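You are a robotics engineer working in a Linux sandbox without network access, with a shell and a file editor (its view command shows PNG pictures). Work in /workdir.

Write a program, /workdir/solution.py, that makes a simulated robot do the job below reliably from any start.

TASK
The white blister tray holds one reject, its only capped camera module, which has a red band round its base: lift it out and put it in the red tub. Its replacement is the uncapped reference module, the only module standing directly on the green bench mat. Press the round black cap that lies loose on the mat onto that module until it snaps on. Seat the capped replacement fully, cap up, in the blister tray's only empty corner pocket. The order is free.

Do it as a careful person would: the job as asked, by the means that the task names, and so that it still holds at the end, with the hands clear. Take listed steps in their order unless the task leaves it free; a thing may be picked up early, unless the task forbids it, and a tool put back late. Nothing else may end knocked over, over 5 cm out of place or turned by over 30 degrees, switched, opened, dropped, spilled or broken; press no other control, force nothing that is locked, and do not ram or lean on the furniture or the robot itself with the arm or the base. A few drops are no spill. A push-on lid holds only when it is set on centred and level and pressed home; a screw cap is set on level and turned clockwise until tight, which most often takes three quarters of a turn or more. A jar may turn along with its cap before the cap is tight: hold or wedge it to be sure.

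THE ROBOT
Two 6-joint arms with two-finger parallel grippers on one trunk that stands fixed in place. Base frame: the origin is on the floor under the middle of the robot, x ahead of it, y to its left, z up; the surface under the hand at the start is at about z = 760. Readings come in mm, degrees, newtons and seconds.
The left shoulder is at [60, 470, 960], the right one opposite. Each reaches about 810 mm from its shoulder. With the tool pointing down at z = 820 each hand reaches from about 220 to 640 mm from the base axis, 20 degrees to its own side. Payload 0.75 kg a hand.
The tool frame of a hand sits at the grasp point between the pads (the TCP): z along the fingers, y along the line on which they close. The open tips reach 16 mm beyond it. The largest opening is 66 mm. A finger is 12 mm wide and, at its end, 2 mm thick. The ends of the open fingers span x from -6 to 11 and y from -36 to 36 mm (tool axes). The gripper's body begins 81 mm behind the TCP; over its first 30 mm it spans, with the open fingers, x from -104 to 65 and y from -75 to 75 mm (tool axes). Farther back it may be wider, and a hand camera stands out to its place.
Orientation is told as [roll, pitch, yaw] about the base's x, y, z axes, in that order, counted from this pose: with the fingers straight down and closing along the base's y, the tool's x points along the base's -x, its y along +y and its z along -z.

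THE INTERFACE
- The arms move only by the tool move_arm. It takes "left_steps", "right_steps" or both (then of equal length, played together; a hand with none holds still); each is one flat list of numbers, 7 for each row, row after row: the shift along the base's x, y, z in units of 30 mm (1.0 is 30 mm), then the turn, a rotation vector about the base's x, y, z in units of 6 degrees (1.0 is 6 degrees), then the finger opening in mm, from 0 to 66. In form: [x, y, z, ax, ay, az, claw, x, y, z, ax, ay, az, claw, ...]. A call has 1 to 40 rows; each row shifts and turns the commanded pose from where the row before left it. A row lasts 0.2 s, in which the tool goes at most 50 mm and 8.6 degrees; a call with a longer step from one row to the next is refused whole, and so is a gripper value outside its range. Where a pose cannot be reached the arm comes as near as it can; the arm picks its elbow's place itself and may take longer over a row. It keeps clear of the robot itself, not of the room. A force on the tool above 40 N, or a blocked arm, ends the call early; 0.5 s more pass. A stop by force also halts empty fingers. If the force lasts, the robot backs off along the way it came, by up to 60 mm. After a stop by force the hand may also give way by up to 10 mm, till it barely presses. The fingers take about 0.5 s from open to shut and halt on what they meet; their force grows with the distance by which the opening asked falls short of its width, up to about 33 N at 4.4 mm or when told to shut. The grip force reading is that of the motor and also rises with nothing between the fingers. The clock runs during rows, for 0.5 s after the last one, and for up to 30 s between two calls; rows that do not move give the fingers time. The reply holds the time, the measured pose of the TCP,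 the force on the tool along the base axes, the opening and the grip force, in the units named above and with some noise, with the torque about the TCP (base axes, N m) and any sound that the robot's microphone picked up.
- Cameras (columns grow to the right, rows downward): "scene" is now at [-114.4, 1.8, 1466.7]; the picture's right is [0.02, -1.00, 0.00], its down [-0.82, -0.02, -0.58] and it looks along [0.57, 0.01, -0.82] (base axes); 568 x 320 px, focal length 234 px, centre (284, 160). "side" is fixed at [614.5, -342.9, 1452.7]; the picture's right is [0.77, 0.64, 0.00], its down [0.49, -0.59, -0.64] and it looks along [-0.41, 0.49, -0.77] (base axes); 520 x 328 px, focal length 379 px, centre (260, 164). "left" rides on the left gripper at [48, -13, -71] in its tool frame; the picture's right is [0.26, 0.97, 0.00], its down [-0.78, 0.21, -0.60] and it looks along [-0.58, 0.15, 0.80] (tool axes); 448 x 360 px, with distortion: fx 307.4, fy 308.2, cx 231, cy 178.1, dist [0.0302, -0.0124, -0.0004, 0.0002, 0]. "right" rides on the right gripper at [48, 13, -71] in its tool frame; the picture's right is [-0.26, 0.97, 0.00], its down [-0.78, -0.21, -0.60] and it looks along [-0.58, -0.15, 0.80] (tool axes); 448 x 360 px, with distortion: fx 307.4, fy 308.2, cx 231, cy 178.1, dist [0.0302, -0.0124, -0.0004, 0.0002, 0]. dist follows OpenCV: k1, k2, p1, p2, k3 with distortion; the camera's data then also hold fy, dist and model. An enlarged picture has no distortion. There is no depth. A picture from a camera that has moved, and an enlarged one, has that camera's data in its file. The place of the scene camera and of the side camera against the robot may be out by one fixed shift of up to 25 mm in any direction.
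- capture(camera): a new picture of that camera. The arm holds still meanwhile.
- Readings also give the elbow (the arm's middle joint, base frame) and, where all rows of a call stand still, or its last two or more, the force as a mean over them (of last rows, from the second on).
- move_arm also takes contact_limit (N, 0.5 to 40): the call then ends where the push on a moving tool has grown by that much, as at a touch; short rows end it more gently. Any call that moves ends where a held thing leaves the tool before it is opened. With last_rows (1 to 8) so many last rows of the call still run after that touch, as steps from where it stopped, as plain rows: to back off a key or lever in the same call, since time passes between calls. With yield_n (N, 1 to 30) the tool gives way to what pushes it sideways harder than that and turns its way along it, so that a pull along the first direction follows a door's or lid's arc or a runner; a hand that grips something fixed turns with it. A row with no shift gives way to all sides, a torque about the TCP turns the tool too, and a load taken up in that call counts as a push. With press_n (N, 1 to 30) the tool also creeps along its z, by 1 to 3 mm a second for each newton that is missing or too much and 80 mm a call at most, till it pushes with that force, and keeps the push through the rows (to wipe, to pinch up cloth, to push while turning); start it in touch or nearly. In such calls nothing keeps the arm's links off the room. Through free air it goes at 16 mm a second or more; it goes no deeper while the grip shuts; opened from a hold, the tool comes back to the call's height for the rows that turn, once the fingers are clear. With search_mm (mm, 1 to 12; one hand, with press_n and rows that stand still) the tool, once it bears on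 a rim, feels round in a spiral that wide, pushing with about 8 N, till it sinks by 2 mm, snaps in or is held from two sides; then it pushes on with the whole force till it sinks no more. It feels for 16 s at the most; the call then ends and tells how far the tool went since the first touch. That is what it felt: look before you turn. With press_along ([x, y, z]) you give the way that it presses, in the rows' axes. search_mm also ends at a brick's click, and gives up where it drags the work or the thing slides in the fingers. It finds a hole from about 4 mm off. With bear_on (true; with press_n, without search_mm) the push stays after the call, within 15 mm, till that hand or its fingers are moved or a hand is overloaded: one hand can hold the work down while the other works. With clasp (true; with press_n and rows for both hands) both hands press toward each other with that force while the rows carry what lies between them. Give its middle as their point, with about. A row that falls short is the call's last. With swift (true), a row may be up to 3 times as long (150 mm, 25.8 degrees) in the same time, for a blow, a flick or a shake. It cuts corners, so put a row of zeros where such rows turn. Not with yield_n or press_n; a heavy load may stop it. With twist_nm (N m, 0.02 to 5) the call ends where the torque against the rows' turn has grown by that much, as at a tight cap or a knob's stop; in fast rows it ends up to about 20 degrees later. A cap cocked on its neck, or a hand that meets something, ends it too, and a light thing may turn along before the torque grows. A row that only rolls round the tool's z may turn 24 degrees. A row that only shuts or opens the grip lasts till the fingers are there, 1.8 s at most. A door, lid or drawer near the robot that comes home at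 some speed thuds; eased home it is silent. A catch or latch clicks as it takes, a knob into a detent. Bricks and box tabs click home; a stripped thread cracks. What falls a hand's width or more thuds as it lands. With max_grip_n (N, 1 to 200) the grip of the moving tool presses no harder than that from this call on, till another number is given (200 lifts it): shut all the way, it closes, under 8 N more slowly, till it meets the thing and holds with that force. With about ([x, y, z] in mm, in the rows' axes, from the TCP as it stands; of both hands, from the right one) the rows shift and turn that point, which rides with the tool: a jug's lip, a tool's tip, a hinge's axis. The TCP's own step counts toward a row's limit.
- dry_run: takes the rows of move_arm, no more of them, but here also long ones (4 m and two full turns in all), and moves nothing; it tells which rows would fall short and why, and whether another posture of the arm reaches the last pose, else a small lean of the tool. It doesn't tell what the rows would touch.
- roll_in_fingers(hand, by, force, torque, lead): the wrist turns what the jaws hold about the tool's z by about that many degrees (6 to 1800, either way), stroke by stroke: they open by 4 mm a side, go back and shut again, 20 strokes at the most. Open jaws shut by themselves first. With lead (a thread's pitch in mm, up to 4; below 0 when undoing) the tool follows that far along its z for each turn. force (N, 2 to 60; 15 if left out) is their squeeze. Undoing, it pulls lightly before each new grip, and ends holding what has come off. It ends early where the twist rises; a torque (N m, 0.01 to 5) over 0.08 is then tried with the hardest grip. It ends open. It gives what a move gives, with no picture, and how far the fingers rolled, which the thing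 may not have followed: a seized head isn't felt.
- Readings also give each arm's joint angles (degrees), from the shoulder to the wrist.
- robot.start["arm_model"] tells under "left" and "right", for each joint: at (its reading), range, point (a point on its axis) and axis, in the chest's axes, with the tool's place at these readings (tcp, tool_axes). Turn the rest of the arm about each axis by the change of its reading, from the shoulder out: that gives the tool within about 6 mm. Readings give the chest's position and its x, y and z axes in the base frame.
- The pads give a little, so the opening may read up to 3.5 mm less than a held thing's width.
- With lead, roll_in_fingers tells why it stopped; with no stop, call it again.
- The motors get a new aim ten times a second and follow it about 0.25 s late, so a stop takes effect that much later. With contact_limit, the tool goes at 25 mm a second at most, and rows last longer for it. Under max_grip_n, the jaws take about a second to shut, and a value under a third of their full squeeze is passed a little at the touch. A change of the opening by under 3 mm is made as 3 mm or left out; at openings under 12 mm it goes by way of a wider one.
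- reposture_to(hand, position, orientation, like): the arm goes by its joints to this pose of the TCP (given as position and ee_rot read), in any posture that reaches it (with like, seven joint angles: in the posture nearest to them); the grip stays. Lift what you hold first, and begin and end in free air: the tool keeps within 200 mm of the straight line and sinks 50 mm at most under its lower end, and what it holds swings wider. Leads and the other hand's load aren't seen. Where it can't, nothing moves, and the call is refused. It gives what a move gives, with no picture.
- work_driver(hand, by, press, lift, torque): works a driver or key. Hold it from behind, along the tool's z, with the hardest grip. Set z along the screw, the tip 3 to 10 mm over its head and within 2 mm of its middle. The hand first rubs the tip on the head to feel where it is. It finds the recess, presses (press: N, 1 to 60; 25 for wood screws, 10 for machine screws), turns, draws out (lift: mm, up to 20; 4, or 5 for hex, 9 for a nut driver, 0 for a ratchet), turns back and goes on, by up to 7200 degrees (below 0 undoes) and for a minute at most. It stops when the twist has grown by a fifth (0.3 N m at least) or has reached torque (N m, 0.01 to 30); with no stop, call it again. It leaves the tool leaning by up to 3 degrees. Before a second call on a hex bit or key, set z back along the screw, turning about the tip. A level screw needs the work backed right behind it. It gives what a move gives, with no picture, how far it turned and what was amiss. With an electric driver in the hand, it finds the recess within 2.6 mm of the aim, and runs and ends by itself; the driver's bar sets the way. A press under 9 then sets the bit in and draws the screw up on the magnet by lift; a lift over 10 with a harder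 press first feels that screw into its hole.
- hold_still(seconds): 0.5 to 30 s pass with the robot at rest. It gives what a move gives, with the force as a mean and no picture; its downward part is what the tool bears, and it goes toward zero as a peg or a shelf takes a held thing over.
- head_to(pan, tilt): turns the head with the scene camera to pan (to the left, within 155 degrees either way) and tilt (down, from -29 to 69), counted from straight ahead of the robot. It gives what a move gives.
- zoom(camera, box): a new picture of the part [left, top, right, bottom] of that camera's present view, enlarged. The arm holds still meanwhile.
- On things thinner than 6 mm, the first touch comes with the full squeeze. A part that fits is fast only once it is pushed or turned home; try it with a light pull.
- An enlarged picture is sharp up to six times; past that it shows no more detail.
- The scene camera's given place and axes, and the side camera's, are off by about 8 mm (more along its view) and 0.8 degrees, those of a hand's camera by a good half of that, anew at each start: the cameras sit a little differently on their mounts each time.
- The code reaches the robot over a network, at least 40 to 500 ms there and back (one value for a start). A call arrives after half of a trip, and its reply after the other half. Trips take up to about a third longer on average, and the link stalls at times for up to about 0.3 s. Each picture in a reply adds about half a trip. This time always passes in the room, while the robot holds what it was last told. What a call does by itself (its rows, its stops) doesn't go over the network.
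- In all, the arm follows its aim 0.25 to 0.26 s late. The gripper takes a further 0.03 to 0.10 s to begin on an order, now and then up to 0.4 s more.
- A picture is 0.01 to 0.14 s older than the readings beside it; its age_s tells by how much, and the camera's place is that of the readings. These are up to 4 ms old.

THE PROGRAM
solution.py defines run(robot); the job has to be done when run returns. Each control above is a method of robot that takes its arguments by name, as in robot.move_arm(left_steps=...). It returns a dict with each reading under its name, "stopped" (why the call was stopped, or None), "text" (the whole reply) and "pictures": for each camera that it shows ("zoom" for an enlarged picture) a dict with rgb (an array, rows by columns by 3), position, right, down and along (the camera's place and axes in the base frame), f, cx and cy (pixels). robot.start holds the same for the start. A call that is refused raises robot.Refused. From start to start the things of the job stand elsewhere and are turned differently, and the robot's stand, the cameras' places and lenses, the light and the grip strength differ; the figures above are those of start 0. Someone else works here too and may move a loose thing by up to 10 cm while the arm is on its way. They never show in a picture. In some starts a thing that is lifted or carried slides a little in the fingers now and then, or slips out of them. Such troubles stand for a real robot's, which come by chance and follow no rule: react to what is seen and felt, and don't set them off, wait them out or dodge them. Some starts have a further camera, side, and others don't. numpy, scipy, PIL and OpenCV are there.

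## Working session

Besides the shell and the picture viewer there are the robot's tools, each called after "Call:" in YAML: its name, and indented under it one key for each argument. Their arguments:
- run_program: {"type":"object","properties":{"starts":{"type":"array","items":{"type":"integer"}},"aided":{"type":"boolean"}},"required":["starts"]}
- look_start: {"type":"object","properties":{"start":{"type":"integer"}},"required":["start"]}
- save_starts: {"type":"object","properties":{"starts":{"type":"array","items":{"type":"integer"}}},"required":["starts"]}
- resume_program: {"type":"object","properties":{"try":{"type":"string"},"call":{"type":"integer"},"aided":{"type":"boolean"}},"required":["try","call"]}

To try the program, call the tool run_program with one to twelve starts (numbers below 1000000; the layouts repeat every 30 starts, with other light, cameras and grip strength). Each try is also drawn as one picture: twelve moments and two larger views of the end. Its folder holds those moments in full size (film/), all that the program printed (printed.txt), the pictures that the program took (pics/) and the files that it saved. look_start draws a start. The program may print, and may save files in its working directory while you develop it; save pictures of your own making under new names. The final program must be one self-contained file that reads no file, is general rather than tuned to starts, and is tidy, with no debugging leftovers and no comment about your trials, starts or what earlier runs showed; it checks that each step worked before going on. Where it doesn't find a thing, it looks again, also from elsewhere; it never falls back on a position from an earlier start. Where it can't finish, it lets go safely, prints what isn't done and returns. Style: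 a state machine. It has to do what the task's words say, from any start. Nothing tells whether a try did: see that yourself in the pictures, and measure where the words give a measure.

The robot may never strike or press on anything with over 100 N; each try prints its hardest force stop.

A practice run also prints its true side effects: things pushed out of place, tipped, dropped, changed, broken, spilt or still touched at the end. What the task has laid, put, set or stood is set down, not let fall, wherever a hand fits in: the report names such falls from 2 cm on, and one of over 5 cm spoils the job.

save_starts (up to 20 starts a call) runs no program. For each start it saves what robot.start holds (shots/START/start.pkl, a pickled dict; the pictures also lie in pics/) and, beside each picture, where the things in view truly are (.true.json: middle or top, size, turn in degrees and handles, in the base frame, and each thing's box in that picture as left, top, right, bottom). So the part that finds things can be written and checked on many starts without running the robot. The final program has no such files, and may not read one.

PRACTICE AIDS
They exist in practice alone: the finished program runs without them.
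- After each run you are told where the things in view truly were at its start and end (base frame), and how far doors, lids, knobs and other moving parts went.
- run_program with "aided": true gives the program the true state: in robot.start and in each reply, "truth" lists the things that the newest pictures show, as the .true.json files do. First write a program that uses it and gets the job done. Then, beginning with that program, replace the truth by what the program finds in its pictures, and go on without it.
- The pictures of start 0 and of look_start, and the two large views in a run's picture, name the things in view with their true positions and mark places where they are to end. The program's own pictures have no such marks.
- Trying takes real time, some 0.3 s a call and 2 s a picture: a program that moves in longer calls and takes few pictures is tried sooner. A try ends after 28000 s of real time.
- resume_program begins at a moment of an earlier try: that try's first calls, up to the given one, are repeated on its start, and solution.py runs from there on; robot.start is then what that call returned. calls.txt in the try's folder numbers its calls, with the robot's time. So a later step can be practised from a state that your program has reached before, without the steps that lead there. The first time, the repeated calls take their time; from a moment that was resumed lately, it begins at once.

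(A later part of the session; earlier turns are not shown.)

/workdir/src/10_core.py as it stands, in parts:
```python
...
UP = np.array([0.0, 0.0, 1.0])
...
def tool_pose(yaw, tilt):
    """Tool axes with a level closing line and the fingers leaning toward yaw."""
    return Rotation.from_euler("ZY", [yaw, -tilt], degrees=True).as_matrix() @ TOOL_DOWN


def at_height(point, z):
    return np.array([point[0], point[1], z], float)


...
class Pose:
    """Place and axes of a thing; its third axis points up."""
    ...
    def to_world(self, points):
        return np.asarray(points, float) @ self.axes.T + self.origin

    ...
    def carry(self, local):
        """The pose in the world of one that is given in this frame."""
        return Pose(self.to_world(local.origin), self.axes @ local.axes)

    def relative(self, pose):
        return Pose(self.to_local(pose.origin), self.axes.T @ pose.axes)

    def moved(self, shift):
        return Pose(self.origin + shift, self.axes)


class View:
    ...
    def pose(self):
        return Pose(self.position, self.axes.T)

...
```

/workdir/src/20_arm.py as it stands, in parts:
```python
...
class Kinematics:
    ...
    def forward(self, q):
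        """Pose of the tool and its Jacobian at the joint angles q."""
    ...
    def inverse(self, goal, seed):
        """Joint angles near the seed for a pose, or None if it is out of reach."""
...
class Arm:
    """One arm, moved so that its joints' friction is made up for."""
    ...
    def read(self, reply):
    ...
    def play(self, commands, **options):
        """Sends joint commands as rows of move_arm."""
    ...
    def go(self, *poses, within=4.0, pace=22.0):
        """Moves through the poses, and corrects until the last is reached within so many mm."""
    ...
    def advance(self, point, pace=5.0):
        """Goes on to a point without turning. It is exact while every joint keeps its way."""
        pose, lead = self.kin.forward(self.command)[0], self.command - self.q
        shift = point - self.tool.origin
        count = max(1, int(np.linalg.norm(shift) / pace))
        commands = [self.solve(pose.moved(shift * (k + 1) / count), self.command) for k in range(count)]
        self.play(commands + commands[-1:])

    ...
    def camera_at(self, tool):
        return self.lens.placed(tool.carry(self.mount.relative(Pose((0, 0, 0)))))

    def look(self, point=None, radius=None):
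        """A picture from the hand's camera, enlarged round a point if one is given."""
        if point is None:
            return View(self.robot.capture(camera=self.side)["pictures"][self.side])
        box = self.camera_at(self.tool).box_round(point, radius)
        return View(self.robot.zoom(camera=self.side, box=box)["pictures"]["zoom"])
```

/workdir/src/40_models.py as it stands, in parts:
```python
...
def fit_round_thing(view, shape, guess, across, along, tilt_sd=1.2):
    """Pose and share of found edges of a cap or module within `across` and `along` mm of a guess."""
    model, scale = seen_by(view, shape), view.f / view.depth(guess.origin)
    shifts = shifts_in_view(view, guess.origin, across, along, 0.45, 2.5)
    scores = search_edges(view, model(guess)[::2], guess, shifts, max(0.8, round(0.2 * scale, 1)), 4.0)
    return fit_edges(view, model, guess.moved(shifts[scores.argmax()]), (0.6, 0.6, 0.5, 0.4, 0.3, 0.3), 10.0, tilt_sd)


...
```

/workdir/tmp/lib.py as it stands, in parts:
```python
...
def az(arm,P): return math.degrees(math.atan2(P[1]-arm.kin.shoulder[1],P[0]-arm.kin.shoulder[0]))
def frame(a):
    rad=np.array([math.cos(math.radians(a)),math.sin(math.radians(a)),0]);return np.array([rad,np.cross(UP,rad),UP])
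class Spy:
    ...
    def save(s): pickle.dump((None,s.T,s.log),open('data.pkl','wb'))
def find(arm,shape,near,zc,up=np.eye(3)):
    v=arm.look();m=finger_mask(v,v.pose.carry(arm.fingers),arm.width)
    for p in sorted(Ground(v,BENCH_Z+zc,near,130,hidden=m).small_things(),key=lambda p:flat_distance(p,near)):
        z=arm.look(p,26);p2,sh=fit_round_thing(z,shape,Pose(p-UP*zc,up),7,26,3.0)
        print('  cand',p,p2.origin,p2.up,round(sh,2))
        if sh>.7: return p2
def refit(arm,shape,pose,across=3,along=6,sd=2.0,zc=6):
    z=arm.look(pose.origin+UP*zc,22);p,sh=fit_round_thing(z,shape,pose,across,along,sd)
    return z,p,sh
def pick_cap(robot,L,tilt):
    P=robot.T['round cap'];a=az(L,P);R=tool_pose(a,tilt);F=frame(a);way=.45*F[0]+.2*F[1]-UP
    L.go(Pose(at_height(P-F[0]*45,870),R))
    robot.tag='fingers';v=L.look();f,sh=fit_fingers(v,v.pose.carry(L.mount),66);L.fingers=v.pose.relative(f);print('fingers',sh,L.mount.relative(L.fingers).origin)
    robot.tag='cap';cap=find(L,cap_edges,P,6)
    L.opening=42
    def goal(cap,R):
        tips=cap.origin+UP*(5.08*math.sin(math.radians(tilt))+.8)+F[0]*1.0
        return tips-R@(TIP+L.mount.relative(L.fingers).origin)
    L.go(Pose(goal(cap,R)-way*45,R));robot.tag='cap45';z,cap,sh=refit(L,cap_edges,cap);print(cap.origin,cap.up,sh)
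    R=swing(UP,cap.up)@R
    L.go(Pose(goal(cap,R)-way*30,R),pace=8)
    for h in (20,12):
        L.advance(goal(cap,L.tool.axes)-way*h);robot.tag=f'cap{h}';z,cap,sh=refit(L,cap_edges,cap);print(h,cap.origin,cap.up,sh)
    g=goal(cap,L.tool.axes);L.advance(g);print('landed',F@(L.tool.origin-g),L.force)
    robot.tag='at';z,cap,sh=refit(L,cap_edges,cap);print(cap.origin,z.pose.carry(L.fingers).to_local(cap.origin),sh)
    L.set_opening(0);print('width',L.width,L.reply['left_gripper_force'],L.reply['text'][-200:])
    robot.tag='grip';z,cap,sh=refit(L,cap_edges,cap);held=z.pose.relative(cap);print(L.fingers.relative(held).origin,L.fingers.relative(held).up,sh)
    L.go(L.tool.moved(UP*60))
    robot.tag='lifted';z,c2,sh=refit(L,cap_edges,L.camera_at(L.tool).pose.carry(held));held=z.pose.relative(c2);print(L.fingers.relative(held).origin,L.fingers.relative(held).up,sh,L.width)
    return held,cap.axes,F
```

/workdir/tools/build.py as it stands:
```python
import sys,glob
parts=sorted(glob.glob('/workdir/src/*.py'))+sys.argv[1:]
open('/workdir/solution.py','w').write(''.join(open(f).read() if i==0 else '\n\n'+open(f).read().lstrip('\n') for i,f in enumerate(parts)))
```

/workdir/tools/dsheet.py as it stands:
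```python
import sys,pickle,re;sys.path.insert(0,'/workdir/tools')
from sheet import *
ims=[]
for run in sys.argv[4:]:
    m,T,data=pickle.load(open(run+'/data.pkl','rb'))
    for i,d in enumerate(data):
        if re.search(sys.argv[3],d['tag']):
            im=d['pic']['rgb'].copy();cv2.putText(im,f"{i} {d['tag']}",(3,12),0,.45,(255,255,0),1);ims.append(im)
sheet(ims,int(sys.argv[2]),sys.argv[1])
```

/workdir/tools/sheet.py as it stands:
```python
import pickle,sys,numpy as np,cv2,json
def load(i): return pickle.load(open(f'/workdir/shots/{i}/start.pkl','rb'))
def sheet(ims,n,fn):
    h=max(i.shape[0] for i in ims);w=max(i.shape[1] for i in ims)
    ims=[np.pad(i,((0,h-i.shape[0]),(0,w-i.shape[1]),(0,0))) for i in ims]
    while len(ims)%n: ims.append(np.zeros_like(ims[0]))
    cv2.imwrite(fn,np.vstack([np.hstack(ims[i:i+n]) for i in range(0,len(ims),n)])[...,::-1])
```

```bash
cd /workdir; python3 tools/dsheet.py tmp/a.png 4 '(^at|grip|lifted|mod15|mod8|mod3$|pressed|pulled)' runs/011_start1 runs/011_start6; head -8 runs/011_start1/printed.txt; head -8 runs/011_start6/printed.txt; cat runs/011_start6/calls.txt | cut -c1-150 | tail -14
```

```text
fingers 0.9819277108433735 [ 0.44 -6.25  6.88]
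  cand [ 417.50  171.50  766.00] [ 418.28  171.51  759.28] [-0.04 -0.02  1.00] 1.0
[ 416.82  169.82  758.19] [-0.04 -0.01  1.00] 1.0
20 [ 415.22  167.82  757.39] [-0.04 -0.01  1.00] 1.0
12 [ 415.26  167.96  757.01] [-0.04 -0.01  1.00] 1.0
landed [-0.54  0.97 -0.29] [-10.90   7.40   5.30]
[ 414.41  168.06  756.37] [ 5.24 -2.18 17.46] 1.0
width 23.4 29.1 , 1261.0]
fingers 0.9759036144578314 [ 0.98 -0.63 -5.94]
  cand [ 467.50  139.50  766.00] [ 464.11  141.28  765.16] [ 0.05 -0.01  1.00] 1.0
[ 466.43  140.77  764.29] [ 0.04 -0.02  1.00] 0.9903846153846154
20 [ 467.99  139.19  764.64] [ 0.04 -0.01  1.00] 0.9853658536585366
12 [ 468.36  138.46  764.95] [ 0.04 -0.02  1.00] 0.9853658536585366
landed [-0.90  0.13 -1.22] [-12.10   9.50   5.30]
[ 468.93  137.99  764.82] [ 3.12 -0.19 17.34] 0.9607843137254902
width 23.0 33.1 , 1260.0]
33 48.4 s zoom
34 50.1 s move_arm
35 50.6 s zoom
36 52.4 s move_arm
37 53.0 s zoom
38 54.6 s move_arm
39 55.0 s zoom
40 56.6 s move_arm
41 57.2 s zoom
42 63.4 s move_arm
43 63.8 s zoom
44 65.6 s move_arm
45 66.9 s move_arm
46 67.5 s zoom
```

View /workdir/tmp/a.png

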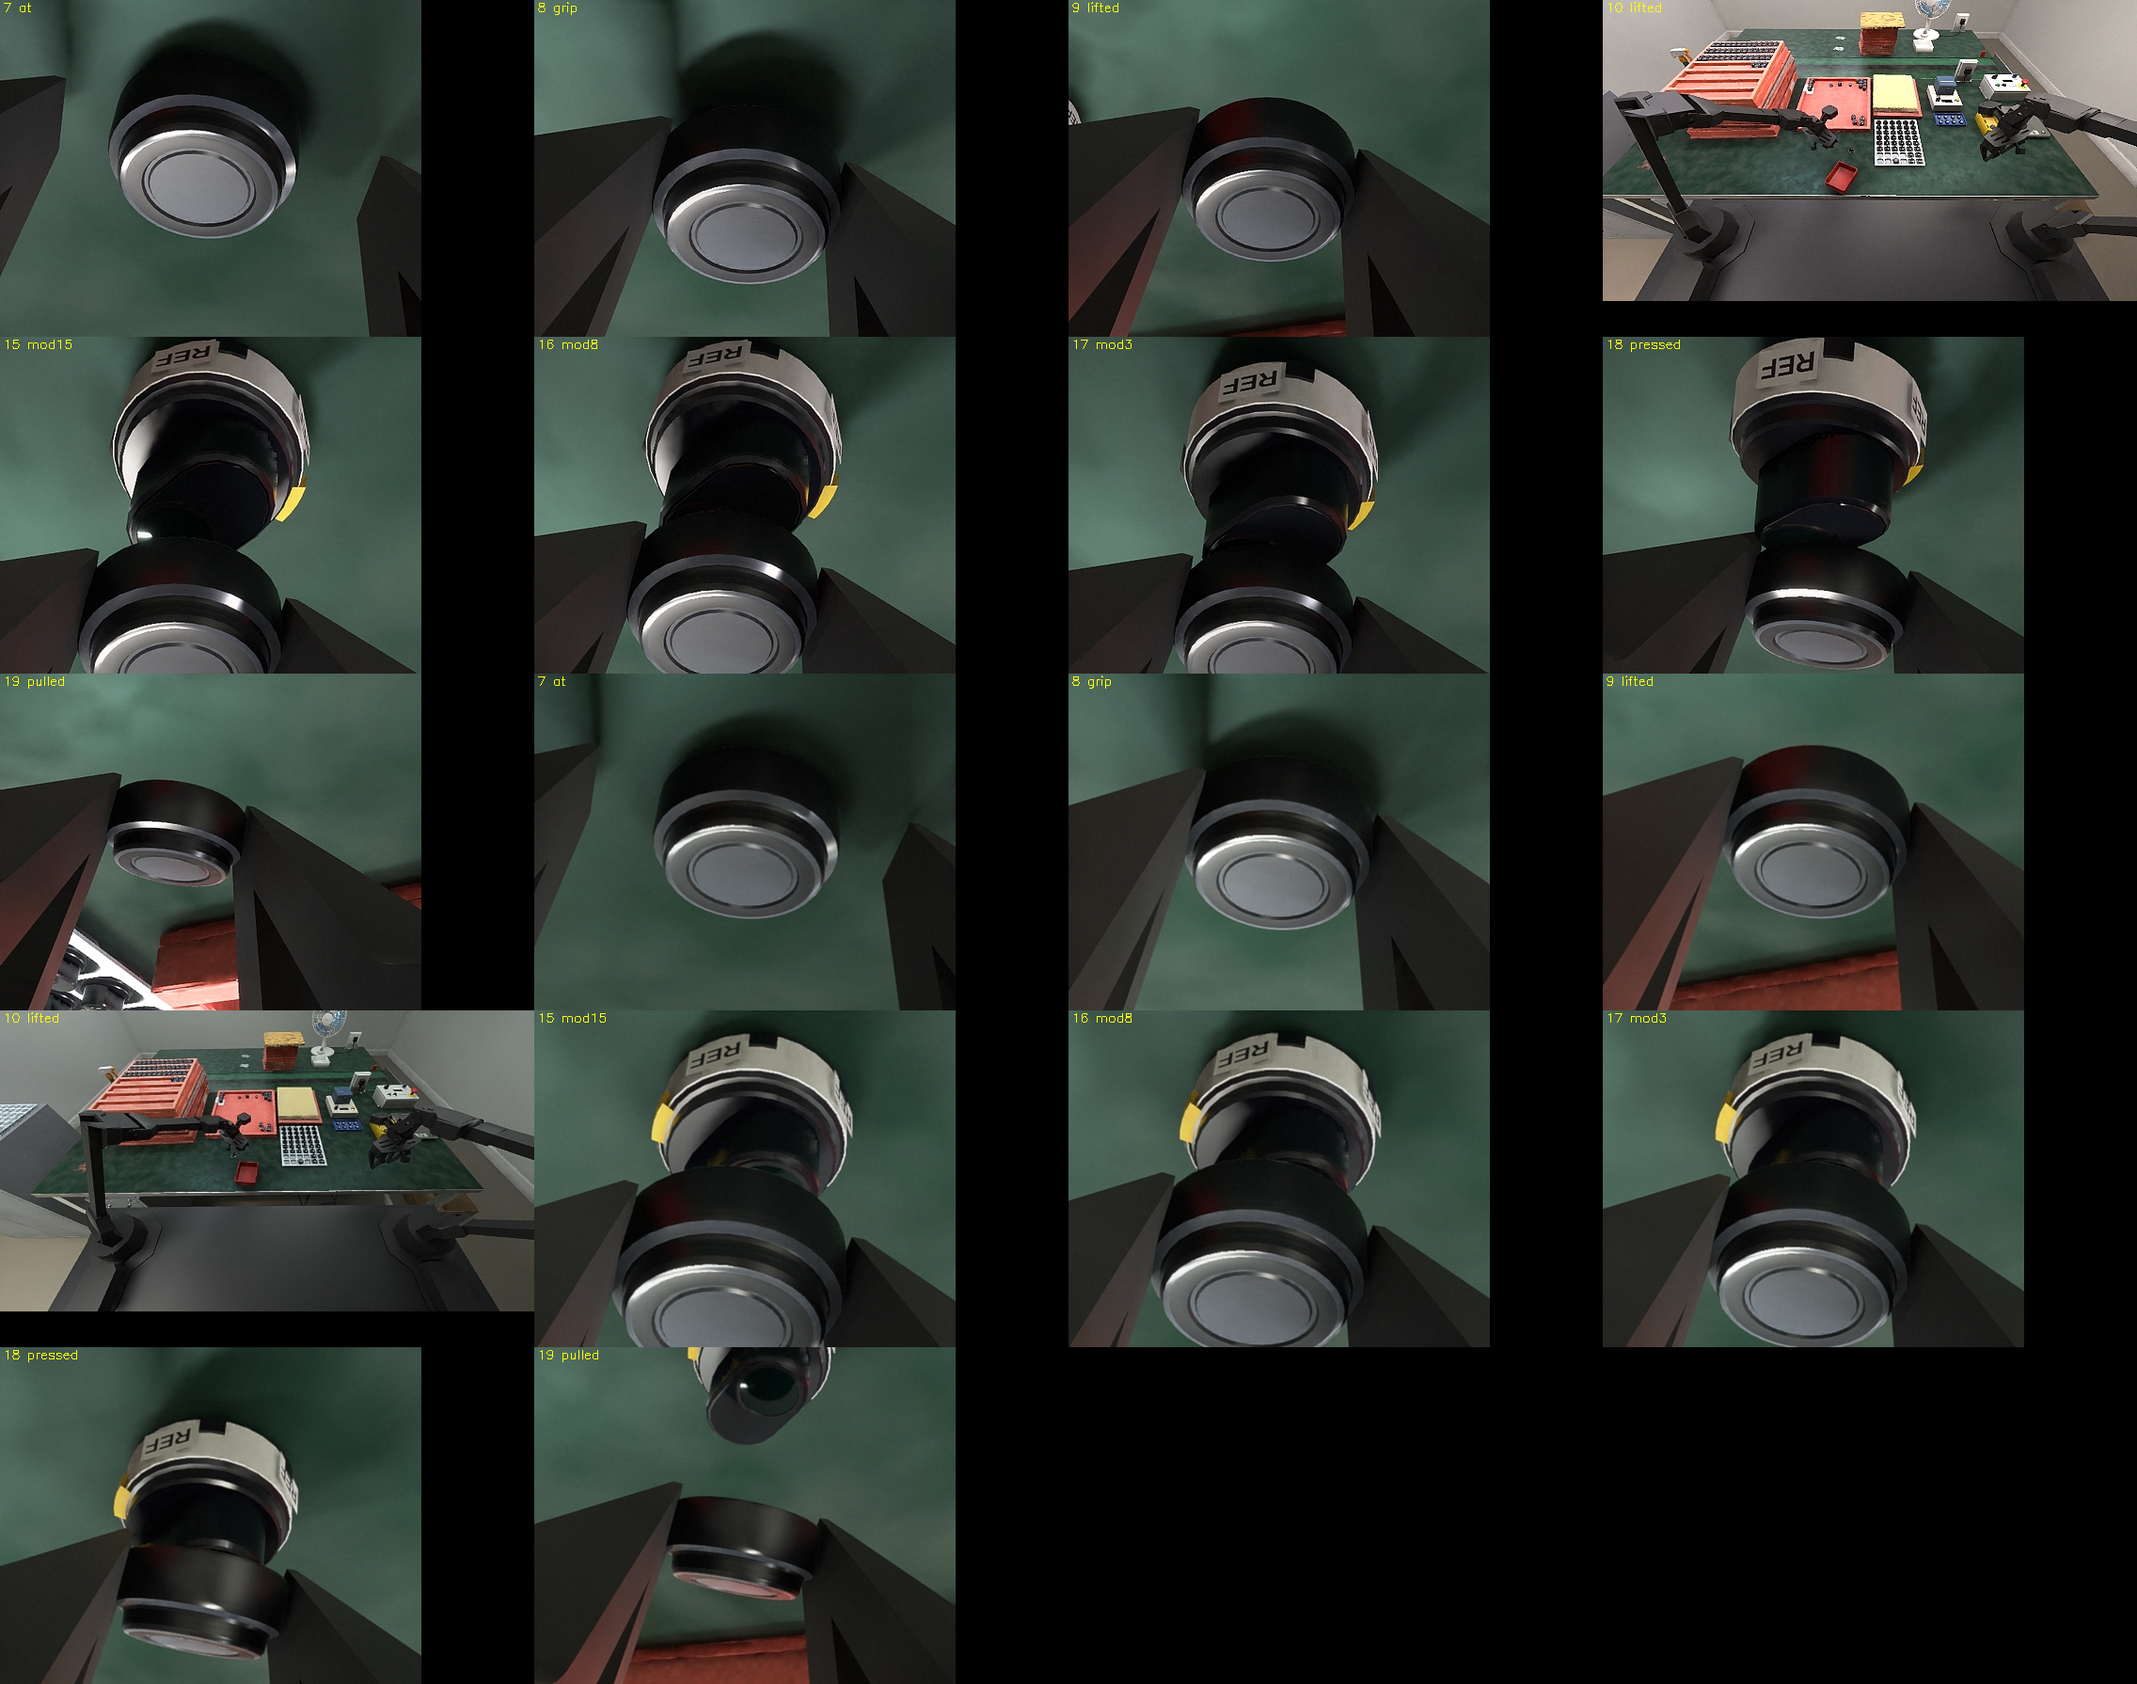

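```bash
cd /workdir; cat > tmp/expG.py <<'E'
def run(robot):
    L=Arm(robot,'left')
    def precise():
        t=L.look().pose.carry(L.mount);return L.kin.inverse(t,L.q),t
    P=np.array([480,210,850.]);R=tool_pose(az(L,P),20)
    L.go(Pose(P,R));L.play([L.q.copy()]*2)
    last=[precise()]
    def show(tag):
        q,t=precise();print(tag.ljust(12),'dq',q-last[0][0],'dp',t.origin-last[0][1].origin,L.force.round(0));last[0]=q,t
    def raw(tag,*rows):
        st=[]
        for sh,rot in list(rows)+[([0,0,0],[0,0,0])]*2: st+=[*(np.array(sh)/30),*(np.array(rot)/6),66]
        L.read(robot.move_arm(left_steps=[float(x) for x in st]));show(tag)
    ax=L.kin.forward(L.command)[0].axes[:,2];O=[0,0,0]
    for s in (3,3,.6,.6,.6,.9,.9,1.2,1.2,2,.6,3,.6,.3,.3,.3,3): raw(f'roll {s}',(O,ax*s))
    for d in (.4,.8,1.2,1.8,2.6,5):
        raw(f'z{d}+.25',([0,0,d],ax*.25));raw(f'back+.25',([0,0,-d],ax*.25));raw('flush 2',(O,ax*2))
    for s in (.1,.1,.1,.1,.1,.1,.1): raw(f'pulse {s}',([0,0,5],ax*s),([0,0,-5],O))
E
python3 tools/build.py tmp/lib.py tmp/expG.py
```

```text
(no output)
```

Call:
run_program:
  starts: [6]
  aided: true

```text
start 6: the program ran to its end; ended at 101 s after 88 calls; force stops 0; side effects: none; picture: runs/012_start6/film.png
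truly, at the start (base frame, mm): red-banded reject module middle [432.0, -153.0, 771.0], turned -90.0 degrees; reject tub middle [362.0, 100.0, 777.0], turned -96.0 degrees; reference module middle [481.0, 178.0, 770.0], turned 30.0 degrees; fourth end pocket top [432.0, -86.0, 761.0], turned 90.0 degrees; round cap middle [470.0, 130.0, 766.0], turned -90.0 degrees; round cap middle [432.0, -153.0, 778.0], turned -90.0 degrees; camera module middle [432.0, -220.0, 771.0], turned 90.0 degrees; camera module middle [431.0, -254.0, 771.0], turned 89.0 degrees; camera module middle [466.0, -221.0, 771.0], turned 88.0 degrees; camera module middle [500.0, -120.0, 771.0], turned 90.0 degrees; camera module middle [500.0, -154.0, 771.0], turned 88.0 degrees; camera module middle [499.0, -86.0, 771.0], turned 91.0 degrees; camera module middle [499.0, -187.0, 771.0], turned 98.0 degrees; camera module middle [466.0, -254.0, 771.0], turned 85.0 degrees; camera module middle [500.0, -221.0, 771.0], turned 93.0 degrees; camera module middle [534.0, -119.0, 771.0], turned 90.0 degrees
truly, at the end (base frame, mm): red-banded reject module middle [432.0, -153.0, 771.0], turned -90.0 degrees; reject tub middle [362.0, 100.0, 777.0], turned -96.0 degrees; reference module middle [481.0, 178.0, 770.0], turned 30.0 degrees; fourth end pocket top [432.0, -86.0, 761.0], turned 90.0 degrees; round cap middle [470.0, 130.0, 766.0], turned -90.0 degrees; round cap middle [664.0, 34.0, 785.0], turned -150.0 degrees; camera module middle [664.0, 34.0, 778.0], turned -150.0 degrees; round cap middle [432.0, -153.0, 778.0], turned -90.0 degrees; round cap middle [657.0, -1.0, 785.0], turned 80.0 degrees; round cap middle [698.0, 42.0, 785.0], turned -145.0 degrees; camera module middle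 [657.0, -1.0, 778.0], turned 80.0 degrees; camera module middle [698.0, 42.0, 778.0], turned -145.0 degrees; camera module middle [432.0, -220.0, 771.0], turned 90.0 degrees; camera module middle [499.0, -86.0, 771.0], turned 91.0 degrees; round cap middle [689.0, -3.0, 785.0], turned -140.0 degrees; camera module middle [431.0, -254.0, 771.0], turned 89.0 degrees
 -0.03 -0.04  0.13  0.11 -2.92] dp [-0.24 -0.23  0.31] [-3.00  1.00 -1.00]
z0.4+.25     dq [-0.01  0.02 -0.04  0.01  0.01 -0.61] dp [ 0.19 -0.01 -0.00] [ 4.00 -3.00  1.00]
back+.25     dq [-0.02 -0.02  0.06  0.01 -0.04 -0.01] dp [-0.09  0.21 -0.10] [ 4.00 -3.00  1.00]
flush 2      dq [ 0.01 -0.03  0.07  0.02 -0.04 -1.92] dp [-0.25 -0.00 -0.04] [ 0.00 -1.00  0.00]
z0.8+.25     dq [-0.01 -0.01  0.04  0.00 -0.03 -0.16] dp [-0.08  0.10 -0.10] [ 3.00 -3.00 -0.00]
back+.25     dq [-0.01 -0.00 -0.04  0.00  0.03 -0.64] dp [ 0.15 -0.02  0.19] [-1.00 -1.00 -1.00]
flush 2      dq [-0.01  0.03 -0.08 -0.05  0.08 -1.77] dp [ 0.26  0.08  0.07] [-6.00  3.00 -2.00]
z1.2+.25     dq [-0.03 -0.01 -0.05  0.01  0.04 -0.07] dp [ 0.29  0.07  0.32] [-6.00  2.00 -2.00]
back+.25     dq [-0.02  0.02 -0.05  0.01  0.03 -0.63] dp [ 0.25  0.01  0.07] [ 4.00 -3.00  1.00]
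flush 2      dq [-0.03 -0.02  0.04  0.16 -0.03 -1.94] dp [-0.12  0.00  0.04] [ 0.00 -1.00 -0.00]
z1.8+.25     dq [ 0.00 -0.02  0.01 -0.10  0.09 -0.01] dp [-0.18  0.34 -0.02] [-0.00  0.00 -3.00]
back+.25     dq [ 0.04 -0.01  0.04 -0.01 -0.06 -0.28] dp [-0.18 -0.22 -0.09] [ 7.00 -4.00  1.00]
flush 2      dq [-0.02  0.04  0.01  0.21 -0.04 -2.35] dp [-0.13 -0.20 -0.33] [-0.00 -1.00 -1.00]
z2.6+.25     dq [-0.02 -0.06  0.04  0.02  0.27  0.00] dp [-0.76  0.62  0.02] [ 3.00 -2.00 -3.00]
back+.25     dq [-0.00  0.03 -0.03  0.03  0.02 -0.66] dp [ 0.08 -0.08 -0.05] [ 4.00 -3.00 -0.00]
flush 2      dq [-0.05 -0.06  0.04  0.61  0.00 -2.44] dp [-0.57 -0.63  0.27] [ 1.00 -2.00  1.00]
z5+.25       dq [ 0.00  0.06 -0.12 -0.07  0.29  0.07] dp [-0.25  0.24 -0.19] [-3.00  2.00 -4.00]
back+.25     dq [-0.04 -0.04  0.15 -0.01 -0.84 -0.45] dp [ 1.80 -0.61  0.52] [ 6.00 -4.00  3.00]
flush 2      dq [ 0.01 -0.01  0.03  0.26  0.08 -2.39] dp [-0.65 -0.29 -0.16] [-1.00 -1.00  0.00]
pulse 0.1    dq [-0.02 -0.01  0.01  0.01  0.05 -0.01] dp [-0.13  0.23 -0.06] [ 2.00 -1.00  1.00]
pulse 0.1    dq [ 0.01 -0.00  0.03  0.00 -0.03  0.00] dp [-0.10 -0.01 -0.09] [ 2.00 -1.00  1.00]
pulse 0.1    dq [ 0.01  0.03 -0.05 -0.16  0.15  0.06] dp [-0.09  0.30 -0.20] [ 3.00 -1.00  1.00]
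pulse 0.1    dq [ 0.01  0.00  0.02 -0.01 -0.01  0.00] dp [-0.12  0.00 -0.12] [ 3.00 -1.00  1.00]
pulse 0.1    dq [-0.00 -0.03  0.02  0.02  0.08 -0.53] dp [-0.32  0.15  0.07] [-2.00  1.00  0.00]
pulse 0.1    dq [-0.00 -0.01 -0.03  0.04  0.05 -0.11] dp [ 0.02 -0.06  0.19] [-0.00 -0.00  1.00]
pulse 0.1    dq [-0.03  0.01 -0.07  0.02  0.16 -0.06] dp [ 0.00  0.23  0.08] [-7.00  3.00 -0.00]
```

```bash
cd /workdir; cat runs/012_start6/printed.txt
```

```text
roll 3       dq [-0.00 -0.02  0.03 -0.04 -0.05 -2.54] dp [ 0.04  0.10  0.04] [ 5.00 -3.00 -1.00]
roll 3       dq [ 0.07  0.01 -0.00 -0.22  0.03 -2.69] dp [-0.18 -0.04 -0.16] [ 1.00  0.00 -2.00]
roll 0.6     dq [ 0.02 -0.03 -0.08  0.33  0.10 -1.27] dp [-0.26 -0.83  0.53] [ 1.00 -1.00 -2.00]
roll 0.6     dq [-0.00 -0.02  0.06  0.01 -0.06 -0.41] dp [-0.13  0.07 -0.05] [ 2.00 -1.00 -2.00]
roll 0.6     dq [-0.06  0.01 -0.10  0.09  0.07 -0.72] dp [ 0.48  0.09  0.34] [-5.00  2.00 -1.00]
roll 0.9     dq [-0.10 -0.02 -0.01  0.41  0.00 -1.46] dp [ 0.12 -0.05  0.27] [-2.00 -0.00 -1.00]
roll 0.9     dq [-0.04  0.03 -0.05  0.04 -0.00 -0.71] dp [ 0.37  0.07  0.06] [-1.00 -0.00 -1.00]
roll 1.2     dq [-0.02 -0.04  0.08 -0.05 -0.01 -1.30] dp [-0.22  0.42 -0.09] [ 0.00 -0.00 -1.00]
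roll 1.2     dq [ 0.01 -0.00 -0.08 -0.14  0.11 -1.16] dp [ 0.20  0.11  0.30] [-4.00  2.00 -2.00]
roll 2       dq [ 0.01  0.01 -0.03  0.04  0.06 -1.90] dp [-0.15 -0.14 -0.02] [-5.00  3.00 -2.00]
roll 0.6     dq [-0.02 -0.02 -0.06  0.02  0.02 -0.50] dp [ 0.33 -0.08  0.48] [-3.00  1.00 -1.00]
roll 3       dq [-0.01  0.04 -0.12  0.48  0.04 -3.68] dp [ 0.04 -1.01  0.29] [-6.00  3.00 -1.00]
roll 0.6     dq [-0.00 -0.01  0.04 -0.00 -0.05 -0.57] dp [-0.06  0.09 -0.08] [ 3.00 -3.00  1.00]
roll 0.3     dq [-0.01  0.00  0.02  0.00 -0.02 -0.00] dp [ 0.01  0.11 -0.10] [ 4.00 -3.00  2.00]
roll 0.3     dq [-0.02 -0.01  0.04  0.04 -0.06 -0.47] dp [ 0.00  0.07 -0.06] [ 2.00 -1.00 -0.00]
roll 0.3     dq [ 0.00  0.00 -0.00  0.01  0.01 -0.47] dp [-0.04 -0.03 -0.01] [ 2.00 -1.00 -0.00]
roll 3       dq [ 0.00 -0.03 -0.04  0.13  0.11 -2.92] dp [-0.24 -0.23  0.31] [-3.00  1.00 -1.00]
z0.4+.25     dq [-0.01  0.02 -0.04  0.01  0.01 -0.61] dp [ 0.19 -0.01 -0.00] [ 4.00 -3.00  1.00]
back+.25     dq [-0.02 -0.02  0.06  0.01 -0.04 -0.01] dp [-0.09  0.21 -0.10] [ 4.00 -3.00  1.00]
flush 2      dq [ 0.01 -0.03  0.07  0.02 -0.04 -1.92] dp [-0.25 -0.00 -0.04] [ 0.00 -1.00  0.00]
z0.8+.25     dq [-0.01 -0.01  0.04  0.00 -0.03 -0.16] dp [-0.08  0.10 -0.10] [ 3.00 -3.00 -0.00]
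back+.25     dq [-0.01 -0.00 -0.04  0.00  0.03 -0.64] dp [ 0.15 -0.02  0.19] [-1.00 -1.00 -1.00]
flush 2      dq [-0.01  0.03 -0.08 -0.05  0.08 -1.77] dp [ 0.26  0.08  0.07] [-6.00  3.00 -2.00]
z1.2+.25     dq [-0.03 -0.01 -0.05  0.01  0.04 -0.07] dp [ 0.29  0.07  0.32] [-6.00  2.00 -2.00]
back+.25     dq [-0.02  0.02 -0.05  0.01  0.03 -0.63] dp [ 0.25  0.01  0.07] [ 4.00 -3.00  1.00]
flush 2      dq [-0.03 -0.02  0.04  0.16 -0.03 -1.94] dp [-0.12  0.00  0.04] [ 0.00 -1.00 -0.00]
z1.8+.25     dq [ 0.00 -0.02  0.01 -0.10  0.09 -0.01] dp [-0.18  0.34 -0.02] [-0.00  0.00 -3.00]
back+.25     dq [ 0.04 -0.01  0.04 -0.01 -0.06 -0.28] dp [-0.18 -0.22 -0.09] [ 7.00 -4.00  1.00]
flush 2      dq [-0.02  0.04  0.01  0.21 -0.04 -2.35] dp [-0.13 -0.20 -0.33] [-0.00 -1.00 -1.00]
z2.6+.25     dq [-0.02 -0.06  0.04  0.02  0.27  0.00] dp [-0.76  0.62  0.02] [ 3.00 -2.00 -3.00]
back+.25     dq [-0.00  0.03 -0.03  0.03  0.02 -0.66] dp [ 0.08 -0.08 -0.05] [ 4.00 -3.00 -0.00]
flush 2      dq [-0.05 -0.06  0.04  0.61  0.00 -2.44] dp [-0.57 -0.63  0.27] [ 1.00 -2.00  1.00]
z5+.25       dq [ 0.00  0.06 -0.12 -0.07  0.29  0.07] dp [-0.25  0.24 -0.19] [-3.00  2.00 -4.00]
back+.25     dq [-0.04 -0.04  0.15 -0.01 -0.84 -0.45] dp [ 1.80 -0.61  0.52] [ 6.00 -4.00  3.00]
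flush 2      dq [ 0.01 -0.01  0.03  0.26  0.08 -2.39] dp [-0.65 -0.29 -0.16] [-1.00 -1.00  0.00]
pulse 0.1    dq [-0.02 -0.01  0.01  0.01  0.05 -0.01] dp [-0.13  0.23 -0.06] [ 2.00 -1.00  1.00]
pulse 0.1    dq [ 0.01 -0.00  0.03  0.00 -0.03  0.00] dp [-0.10 -0.01 -0.09] [ 2.00 -1.00  1.00]
pulse 0.1    dq [ 0.01  0.03 -0.05 -0.16  0.15  0.06] dp [-0.09  0.30 -0.20] [ 3.00 -1.00  1.00]
pulse 0.1    dq [ 0.01  0.00  0.02 -0.01 -0.01  0.00] dp [-0.12  0.00 -0.12] [ 3.00 -1.00  1.00]
pulse 0.1    dq [-0.00 -0.03  0.02  0.02  0.08 -0.53] dp [-0.32  0.15  0.07] [-2.00  1.00  0.00]
pulse 0.1    dq [-0.00 -0.01 -0.03  0.04  0.05 -0.11] dp [ 0.02 -0.06  0.19] [-0.00 -0.00  1.00]
pulse 0.1    dq [-0.03  0.01 -0.07  0.02  0.16 -0.06] dp [ 0.00  0.23  0.08] [-7.00  3.00 -0.00]
```

```bash
cd /workdir; python3 - <<'E'
s=open('tmp/lib.py').read()
s=s.replace("robot.tag='grip';z,cap,sh=refit(L,cap_edges,cap);","robot.tag='grip';z,cap,sh=refit(L,cap_edges,cap,7,8);")
s+='''
def setup(robot,tilt=20):
    L=Arm(robot,'left');Rr=Arm(robot,'right')
    L.go(Pose([270,380,980],tool_pose(-25,0)));Rr.go(Pose([270,-380,980],tool_pose(25,0)))
    robot.head_to(pan=0,tilt=52);robot.capture(camera='scene')
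    held,up,F0=pick_cap(robot,L,tilt)
    for attempt in range(3):
        robot.capture(camera='scene')
        P=robot.T['reference module'];a=az(L,P);F=frame(a);spin=F.T@F0;R=spin@L.tool.axes;up=spin@up@spin.T;way=.45*F[0]+.2*F[1]-UP;F0=F
        L.go(Pose(at_height(P-F[0]*40,850),R))
        robot.tag='mod';mod=find(L,module_edges,P,9,up)
        if mod is None: continue
        g=L.tool.origin+mod.to_world((0,0,20))-L.camera_at(L.tool).pose.carry(held).origin
        L.go(Pose(g-way*35,R));robot.tag='mod35';z,mod,sh=refit(L,module_edges,Pose(mod.origin,up),sd=.5);print(mod.origin,mod.up,sh)
        if sh>.6: break
    return L,held,mod,up,F,R
def both(L,held,mod,up,ac=3):
    cap=L.camera_at(L.tool).pose.carry(held)
    z=L.look((cap.origin+mod.origin)/2+UP*5,26)
    mod,sh=fit_round_thing(z,module_edges,Pose(mod.origin,up),ac,2*ac,.5);cap,s2=fit_round_thing(z,cap_edges,z.pose.carry(held),1.5,2.5,2)
    return z.pose.relative(cap),mod,cap,sh,s2
'''
open('tmp/lib.py','w').write(s)
E
cat > tmp/expH.py <<'E'
def run(robot):
    robot=Spy(robot)
    try: work(robot)
    finally: robot.save()
def work(robot):
    L,held,mod,up,F,R=setup(robot);way=.45*F[0]+.2*F[1]-UP
    def goal(off):
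        cap=L.camera_at(L.tool).pose.carry(held);return L.tool.origin+mod.to_world((0,0,20))-cap.origin+off@F
    for off in ((0,0),(-1,0),(0,0),(0,1),(0,-1),(1,0),(-2,0),(0,0)):
        off=np.array([*off,0.]);print('OFF',off)
        for h in (20,13,7,2):
            g=goal(off);L.advance(g-way*h+UP*0 if h>2 else g-way*0+mod.up*2.5);robot.tag=f'mod{h}'
            held,mod,cap,sh,s2=both(L,held,mod,up)
        print(' hover',F@mod.axes.T@(cap.origin-mod.origin),F@(cap.up-mod.up),round(sh,2),round(s2,2));m0=mod.origin
        for k in range(2):
            L.advance(L.tool.origin-mod.up*3.5);robot.tag='down';held,mod,cap,sh,s2=both(L,held,mod,up)
            rel=F@mod.axes.T@(cap.origin-mod.origin)
            print(' down ',rel,F@(cap.up-mod.up),round(sh,2),round(s2,2),'mod moved',F@(mod.origin-m0),F@L.force,robot.T['reference module tilt'],robot.T['round cap']-robot.T['reference module'])
            if rel[2]>19.3 and k==0 and rel[2]<20.5: break
        L.go(L.tool.moved(UP*12),within=10,pace=5)
        g=goal(off);L.go(Pose(g-way*42,R),within=10);L.go(Pose(g-way*30,R),within=10,pace=6);robot.tag='back';held,mod,cap,sh,s2=both(L,held,mod,up,5)
        if min(sh,s2)<.5: print('lost',sh,s2);break
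E
python3 tools/build.py tmp/lib.py tmp/expH.py
```

```text
(no output)
```

Call:
run_program:
  starts: [1,6]
  aided: true

```text
start 1: the program crashed; ended at 38 s after 39 calls; force stops 0; side effects: reference module/cap is still touched; picture: runs/013_start1/film.png
truly, at the start (base frame, mm): red-banded reject module middle [382.0, -103.0, 771.0], turned -90.0 degrees; reject tub middle [298.0, 120.0, 777.0], turned 64.0 degrees; reference module middle [443.0, 91.0, 770.0], turned -164.0 degrees; fourth end pocket top [382.0, -36.0, 761.0], turned 90.0 degrees; round cap middle [382.0, -103.0, 778.0], turned -90.0 degrees; round cap middle [420.0, 180.0, 766.0], turned -90.0 degrees; camera module middle [382.0, -170.0, 771.0], turned 90.0 degrees; camera module middle [416.0, -171.0, 771.0], turned 88.0 degrees; camera module middle [381.0, -205.0, 771.0], turned 89.0 degrees; camera module middle [450.0, -104.0, 771.0], turned 88.0 degrees; camera module middle [449.0, -137.0, 771.0], turned 98.0 degrees; camera module middle [450.0, -70.0, 771.0], turned 90.0 degrees; camera module middle [416.0, -204.0, 771.0], turned 85.0 degrees; camera module middle [450.0, -171.0, 771.0], turned 93.0 degrees; camera module middle [449.0, -36.0, 771.0], turned 91.0 degrees; camera module middle [483.0, -104.0, 771.0], turned 95.0 degrees
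truly, at the end (base frame, mm): red-banded reject module middle [382.0, -103.0, 771.0], turned -90.0 degrees; reject tub middle [295.0, 33.0, 777.0], turned 63.0 degrees; reference module middle [443.0, 91.0, 770.0], turned -164.0 degrees; fourth end pocket top [382.0, -36.0, 761.0], turned 90.0 degrees; round cap middle [419.0, 123.0, 838.0], turned -91.0 degrees; camera module middle [449.0, -36.0, 771.0], turned 91.0 degrees; camera module middle [483.0, -36.0, 771.0], turned 89.0 degrees; camera module middle [517.0, -36.0, 771.0], turned 85.0 degrees; round cap middle [614.0, 84.0, 785.0], turned -150.0 degrees; camera module middle [450.0, -70.0, 771.0], turned 90.0 degrees; camera module middle [614.0, 84.0, 778.0], turned -150.0 degrees; round cap middle [607.0, 49.0, 785.0], turned 80.0 degrees; camera module middle [607.0, 49.0, 778.0], turned 80.0 degrees; camera module middle [484.0, -69.0, 771.0], turned 90.0 degrees; camera module middle [551.0, -36.0, 771.0], turned 96.0 degrees; camera module middle [517.0, -70.0, 771.0], turned 90.0 degrees
fingers 0.9819277108433735 [ 0.44 -6.25  6.88]
  cand [ 417.50  171.50  766.00] [ 418.19  171.51  759.28] [-0.04 -0.02  1.00] 1.0
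[ 416.83  169.85  758.19] [-0.04 -0.01  1.00] 1.0
20 [ 415.11  167.84  757.37] [-0.04 -0.01  1.00] 1.0
12 [ 415.19  167.99  757.08] [-0.04 -0.01  1.00] 1.0
landed [-0.14  1.82  0.30] [-11.00   7.30   5.20]
[ 414.40  168.24  756.39] [ 5.88 -2.80 17.65] 1.0
width 24.4 29.3 , 1261.0]
left joints allow a turn about the tool's z of: [180.0, -170.0]
chest position: [0.2, -0.0, 959.9]
chest axes: [[1.0, 0.0, 0.0], [0.0, 1.0, 0.0], [0.0, 0.0, 1.0]]
head pan, tilt: [0.0, 52.0]
[  0.23   1.97  21.64] [-0.34  0.09 -0.94] 0.4682926829268293
[-0.05  1.97 22.07] [-0.33  0.09 -0.94] 0.4926829268292683 24.4
  cand [ 433.00   87.00  769.00] [ 442.67   76.76  752.13] [-0.02  0.04  1.00] 0.6
  cand [ 487.00   54.00  769.00] [ 476.17   68.64  770.09] [ 0.05  0.09  0.99] 0.32
  cand [ 433.00   85.50  769.00] [ 442.72   77.39  753.03] [-0.04  0.04  1.00] 0.62
  cand [ 490.00   51.00  769.00] [ 480.33   65.50  768.70] [ 0.04  0.08  1.00] 0.32
  cand [ 433.00   87.00  769.00] [ 442.34   77.65  753.76] [-0.03  0.03  1.00] 0.61
  cand [ 488.50   52.50  769.00] [ 476.41   68.03  770.71] [ 0.05  0.09  0.99] 0.31
OFF [ 0.00  0.00  0.00]
Traceback (most recent call last):
  File "solution.py", line 673, in run
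    try: work(robot)
         ~~~~^^^^^^^
  File "solution.py", line 682, in work
    g=goal(off);L.advance(g-way*h+UP*0 if h>2 else g-way*0+mod.up*2.5);robot.tag=f'mod{h}'
  File "solution.py", line 678, in goal
    cap=L.camera_at(L.tool).pose.carry(held);return L.tool.origin+mod.to_world((0,0,20))-cap.origin+off@F
                                                                  ^^^^^^^^^^^^
AttributeError: 'NoneType' object has no attribute 'to_world'

start 6: the program ran to its end; ended at 199 s after 157 calls; force stops 0; side effects: reference module/cap is still touched; picture: runs/013_start6/film.png
truly, at the start (base frame, mm): red-banded reject module middle [432.0, -153.0, 771.0], turned -90.0 degrees; reject tub middle [362.0, 100.0, 777.0], turned -96.0 degrees; reference module middle [481.0, 178.0, 770.0], turned 30.0 degrees; fourth end pocket top [432.0, -86.0, 761.0], turned 90.0 degrees; round cap middle [470.0, 130.0, 766.0], turned -90.0 degrees; round cap middle [432.0, -153.0, 778.0], turned -90.0 degrees; camera module middle [432.0, -220.0, 771.0], turned 90.0 degrees; camera module middle [431.0, -254.0, 771.0], turned 89.0 degrees; camera module middle [466.0, -221.0, 771.0], turned 88.0 degrees; camera module middle [500.0, -120.0, 771.0], turned 90.0 degrees; camera module middle [500.0, -154.0, 771.0], turned 88.0 degrees; camera module middle [499.0, -86.0, 771.0], turned 91.0 degrees; camera module middle [499.0, -187.0, 771.0], turned 98.0 degrees; camera module middle [466.0, -254.0, 771.0], turned 85.0 degrees; camera module middle [500.0, -221.0, 771.0], turned 93.0 degrees; camera module middle [534.0, -119.0, 771.0], turned 90.0 degrees
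truly, at the end (base frame, mm): red-banded reject module middle [432.0, -153.0, 771.0], turned -90.0 degrees; reject tub middle [362.0, 100.0, 777.0], turned -96.0 degrees; reference module middle [482.0, 177.0, 770.0], turned 30.0 degrees; fourth end pocket top [432.0, -86.0, 761.0], turned 90.0 degrees; round cap middle [466.0, 182.0, 818.0], turned -83.0 degrees; round cap middle [664.0, 34.0, 785.0], turned -150.0 degrees; camera module middle [664.0, 34.0, 778.0], turned -150.0 degrees; round cap middle [657.0, -1.0, 785.0], turned 80.0 degrees; camera module middle [657.0, -1.0, 778.0], turned 80.0 degrees; round cap middle [698.0, 42.0, 785.0], turned -145.0 degrees; camera module middle [499.0, -86.0, 771.0], turned 91.0 degrees; camera module middle [698.0, 42.0, 778.0], turned -145.0 degrees; camera module middle [533.0, -86.0, 771.0], turned 89.0 degrees; camera module middle [431.0, -254.0, 771.0], turned 89.0 degrees; camera module middle [567.0, -86.0, 771.0], turned 85.0 degrees; round cap middle [689.0, -3.0, 785.0], turned -140.0 degrees
70] [ 0.05  0.04 -0.00] 0.65 0.95
 down  [  1.43   0.72  19.87] [ 0.05  0.04 -0.00] 0.65 0.95 mod moved [ 0.26  0.00  0.30] [-10.78  -0.42   4.00] 0 [  1.00   1.00  18.00]
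OFF [-1.00  0.00  0.00]
 hover [-0.15 -0.66 22.62] [ 0.05  0.02 -0.00] 0.64 0.96
 down  [ 1.04 -0.35 21.29] [ 0.04  0.02 -0.00] 0.64 0.96 mod moved [ 0.19 -0.06 -0.05] [-5.38  0.04  5.30] 0 [  0.00   0.00  20.00]
 down  [ 0.89 -0.03 16.43] [ 0.05  0.02 -0.00] 0.65 0.96 mod moved [ 0.34  0.11 -0.33] [-7.66 -1.42  4.70] 0 [  0.00   1.00  15.00]
OFF [ 0.00  0.00  0.00]
 hover [ 0.50 -0.97 21.72] [ 0.05  0.03 -0.00] 0.64 0.96
 down  [ 1.35 -0.75 18.86] [ 0.05  0.03 -0.00] 0.67 0.95 mod moved [ 0.08  0.20 -0.14] [-11.15  -0.07   5.00] 0 [  0.00   0.00  17.00]
 down  [ 2.07 -0.62 16.89] [ 0.04  0.03 -0.00] 0.65 0.96 mod moved [ 0.24  0.10 -0.34] [-6.67 -1.09  4.70] 0 [ 0.00 -1.00 15.00]
OFF [ 0.00  1.00  0.00]
 hover [  0.22   1.00  22.04] [ 0.05  0.02 -0.00] 0.64 0.95
 down  [  1.01   1.37  19.29] [ 0.05  0.02 -0.00] 0.66 0.94 mod moved [ 0.08  0.45 -0.09] [-10.57  -0.03   5.00] 0 [  1.00   2.00  18.00]
 down  [  2.38   1.54  17.18] [ 0.05  0.02 -0.00] 0.65 0.96 mod moved [ 0.36  0.21 -0.11] [-4.29 -0.30  5.10] 0 [  2.00   1.00  15.00]
OFF [ 0.00 -1.00  0.00]
 hover [ 0.87 -0.76 21.13] [ 0.05  0.02 -0.00] 0.68 0.96
 down  [  2.36   0.06  19.11] [ 0.05  0.02 -0.00] 0.64 0.95 mod moved [-0.17 -0.02  0.26] [-7.56 -0.86  5.40] 0 [  1.00   0.00  18.00]
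 down  [  2.96   0.25  17.72] [ 0.04  0.02 -0.00] 0.64 0.94 mod moved [ 0.43 -0.08  0.06] [-6.16  0.11  6.50] 0 [ 2.00 -1.00 16.00]
OFF [ 1.00  0.00  0.00]
 hover [  1.31   0.77  21.44] [ 0.05  0.02 -0.00] 0.71 0.93
 down  [  2.51   1.15  18.24] [ 0.05  0.02 -0.00] 0.65 0.94 mod moved [-0.23 -0.13  0.69] [-10.56  -0.39   4.40] 0 [  2.00   0.00  16.00]
 down  [  3.45   1.13  18.52] [ 0.04  0.02 -0.00] 0.72 0.95 mod moved [ 0.42  0.17 -0.53] [-7.24 -0.27  6.60] 0 [  3.00   0.00  16.00]
OFF [-2.00  0.00  0.00]
 hover [-0.51  0.69 21.70] [ 0.05  0.02 -0.00] 0.66 0.94
 down  [  0.53   1.19  19.28] [ 0.05  0.02 -0.00] 0.67 0.95 mod moved [ 0.22  0.14 -0.22] [-10.12  -0.33   4.90] 0 [  0.00   2.00  17.00]
 down  [  1.40   1.26  17.97] [ 0.04  0.02 -0.00] 0.69 0.95 mod moved [ 0.40  0.27 -0.42] [-5.41  0.26  6.00] 0 [  1.00   2.00  16.00]
OFF [ 0.00  0.00  0.00]
 hover [  0.42   0.72  21.13] [ 0.06  0.01 -0.00] 0.65 0.94
 down  [  0.64   0.83  19.80] [ 0.05  0.02 -0.00] 0.69 0.95 mod moved [ 0.35 -0.16 -0.87] [-11.52  -0.93   4.70] 0 [  0.00   2.00  17.00]
```

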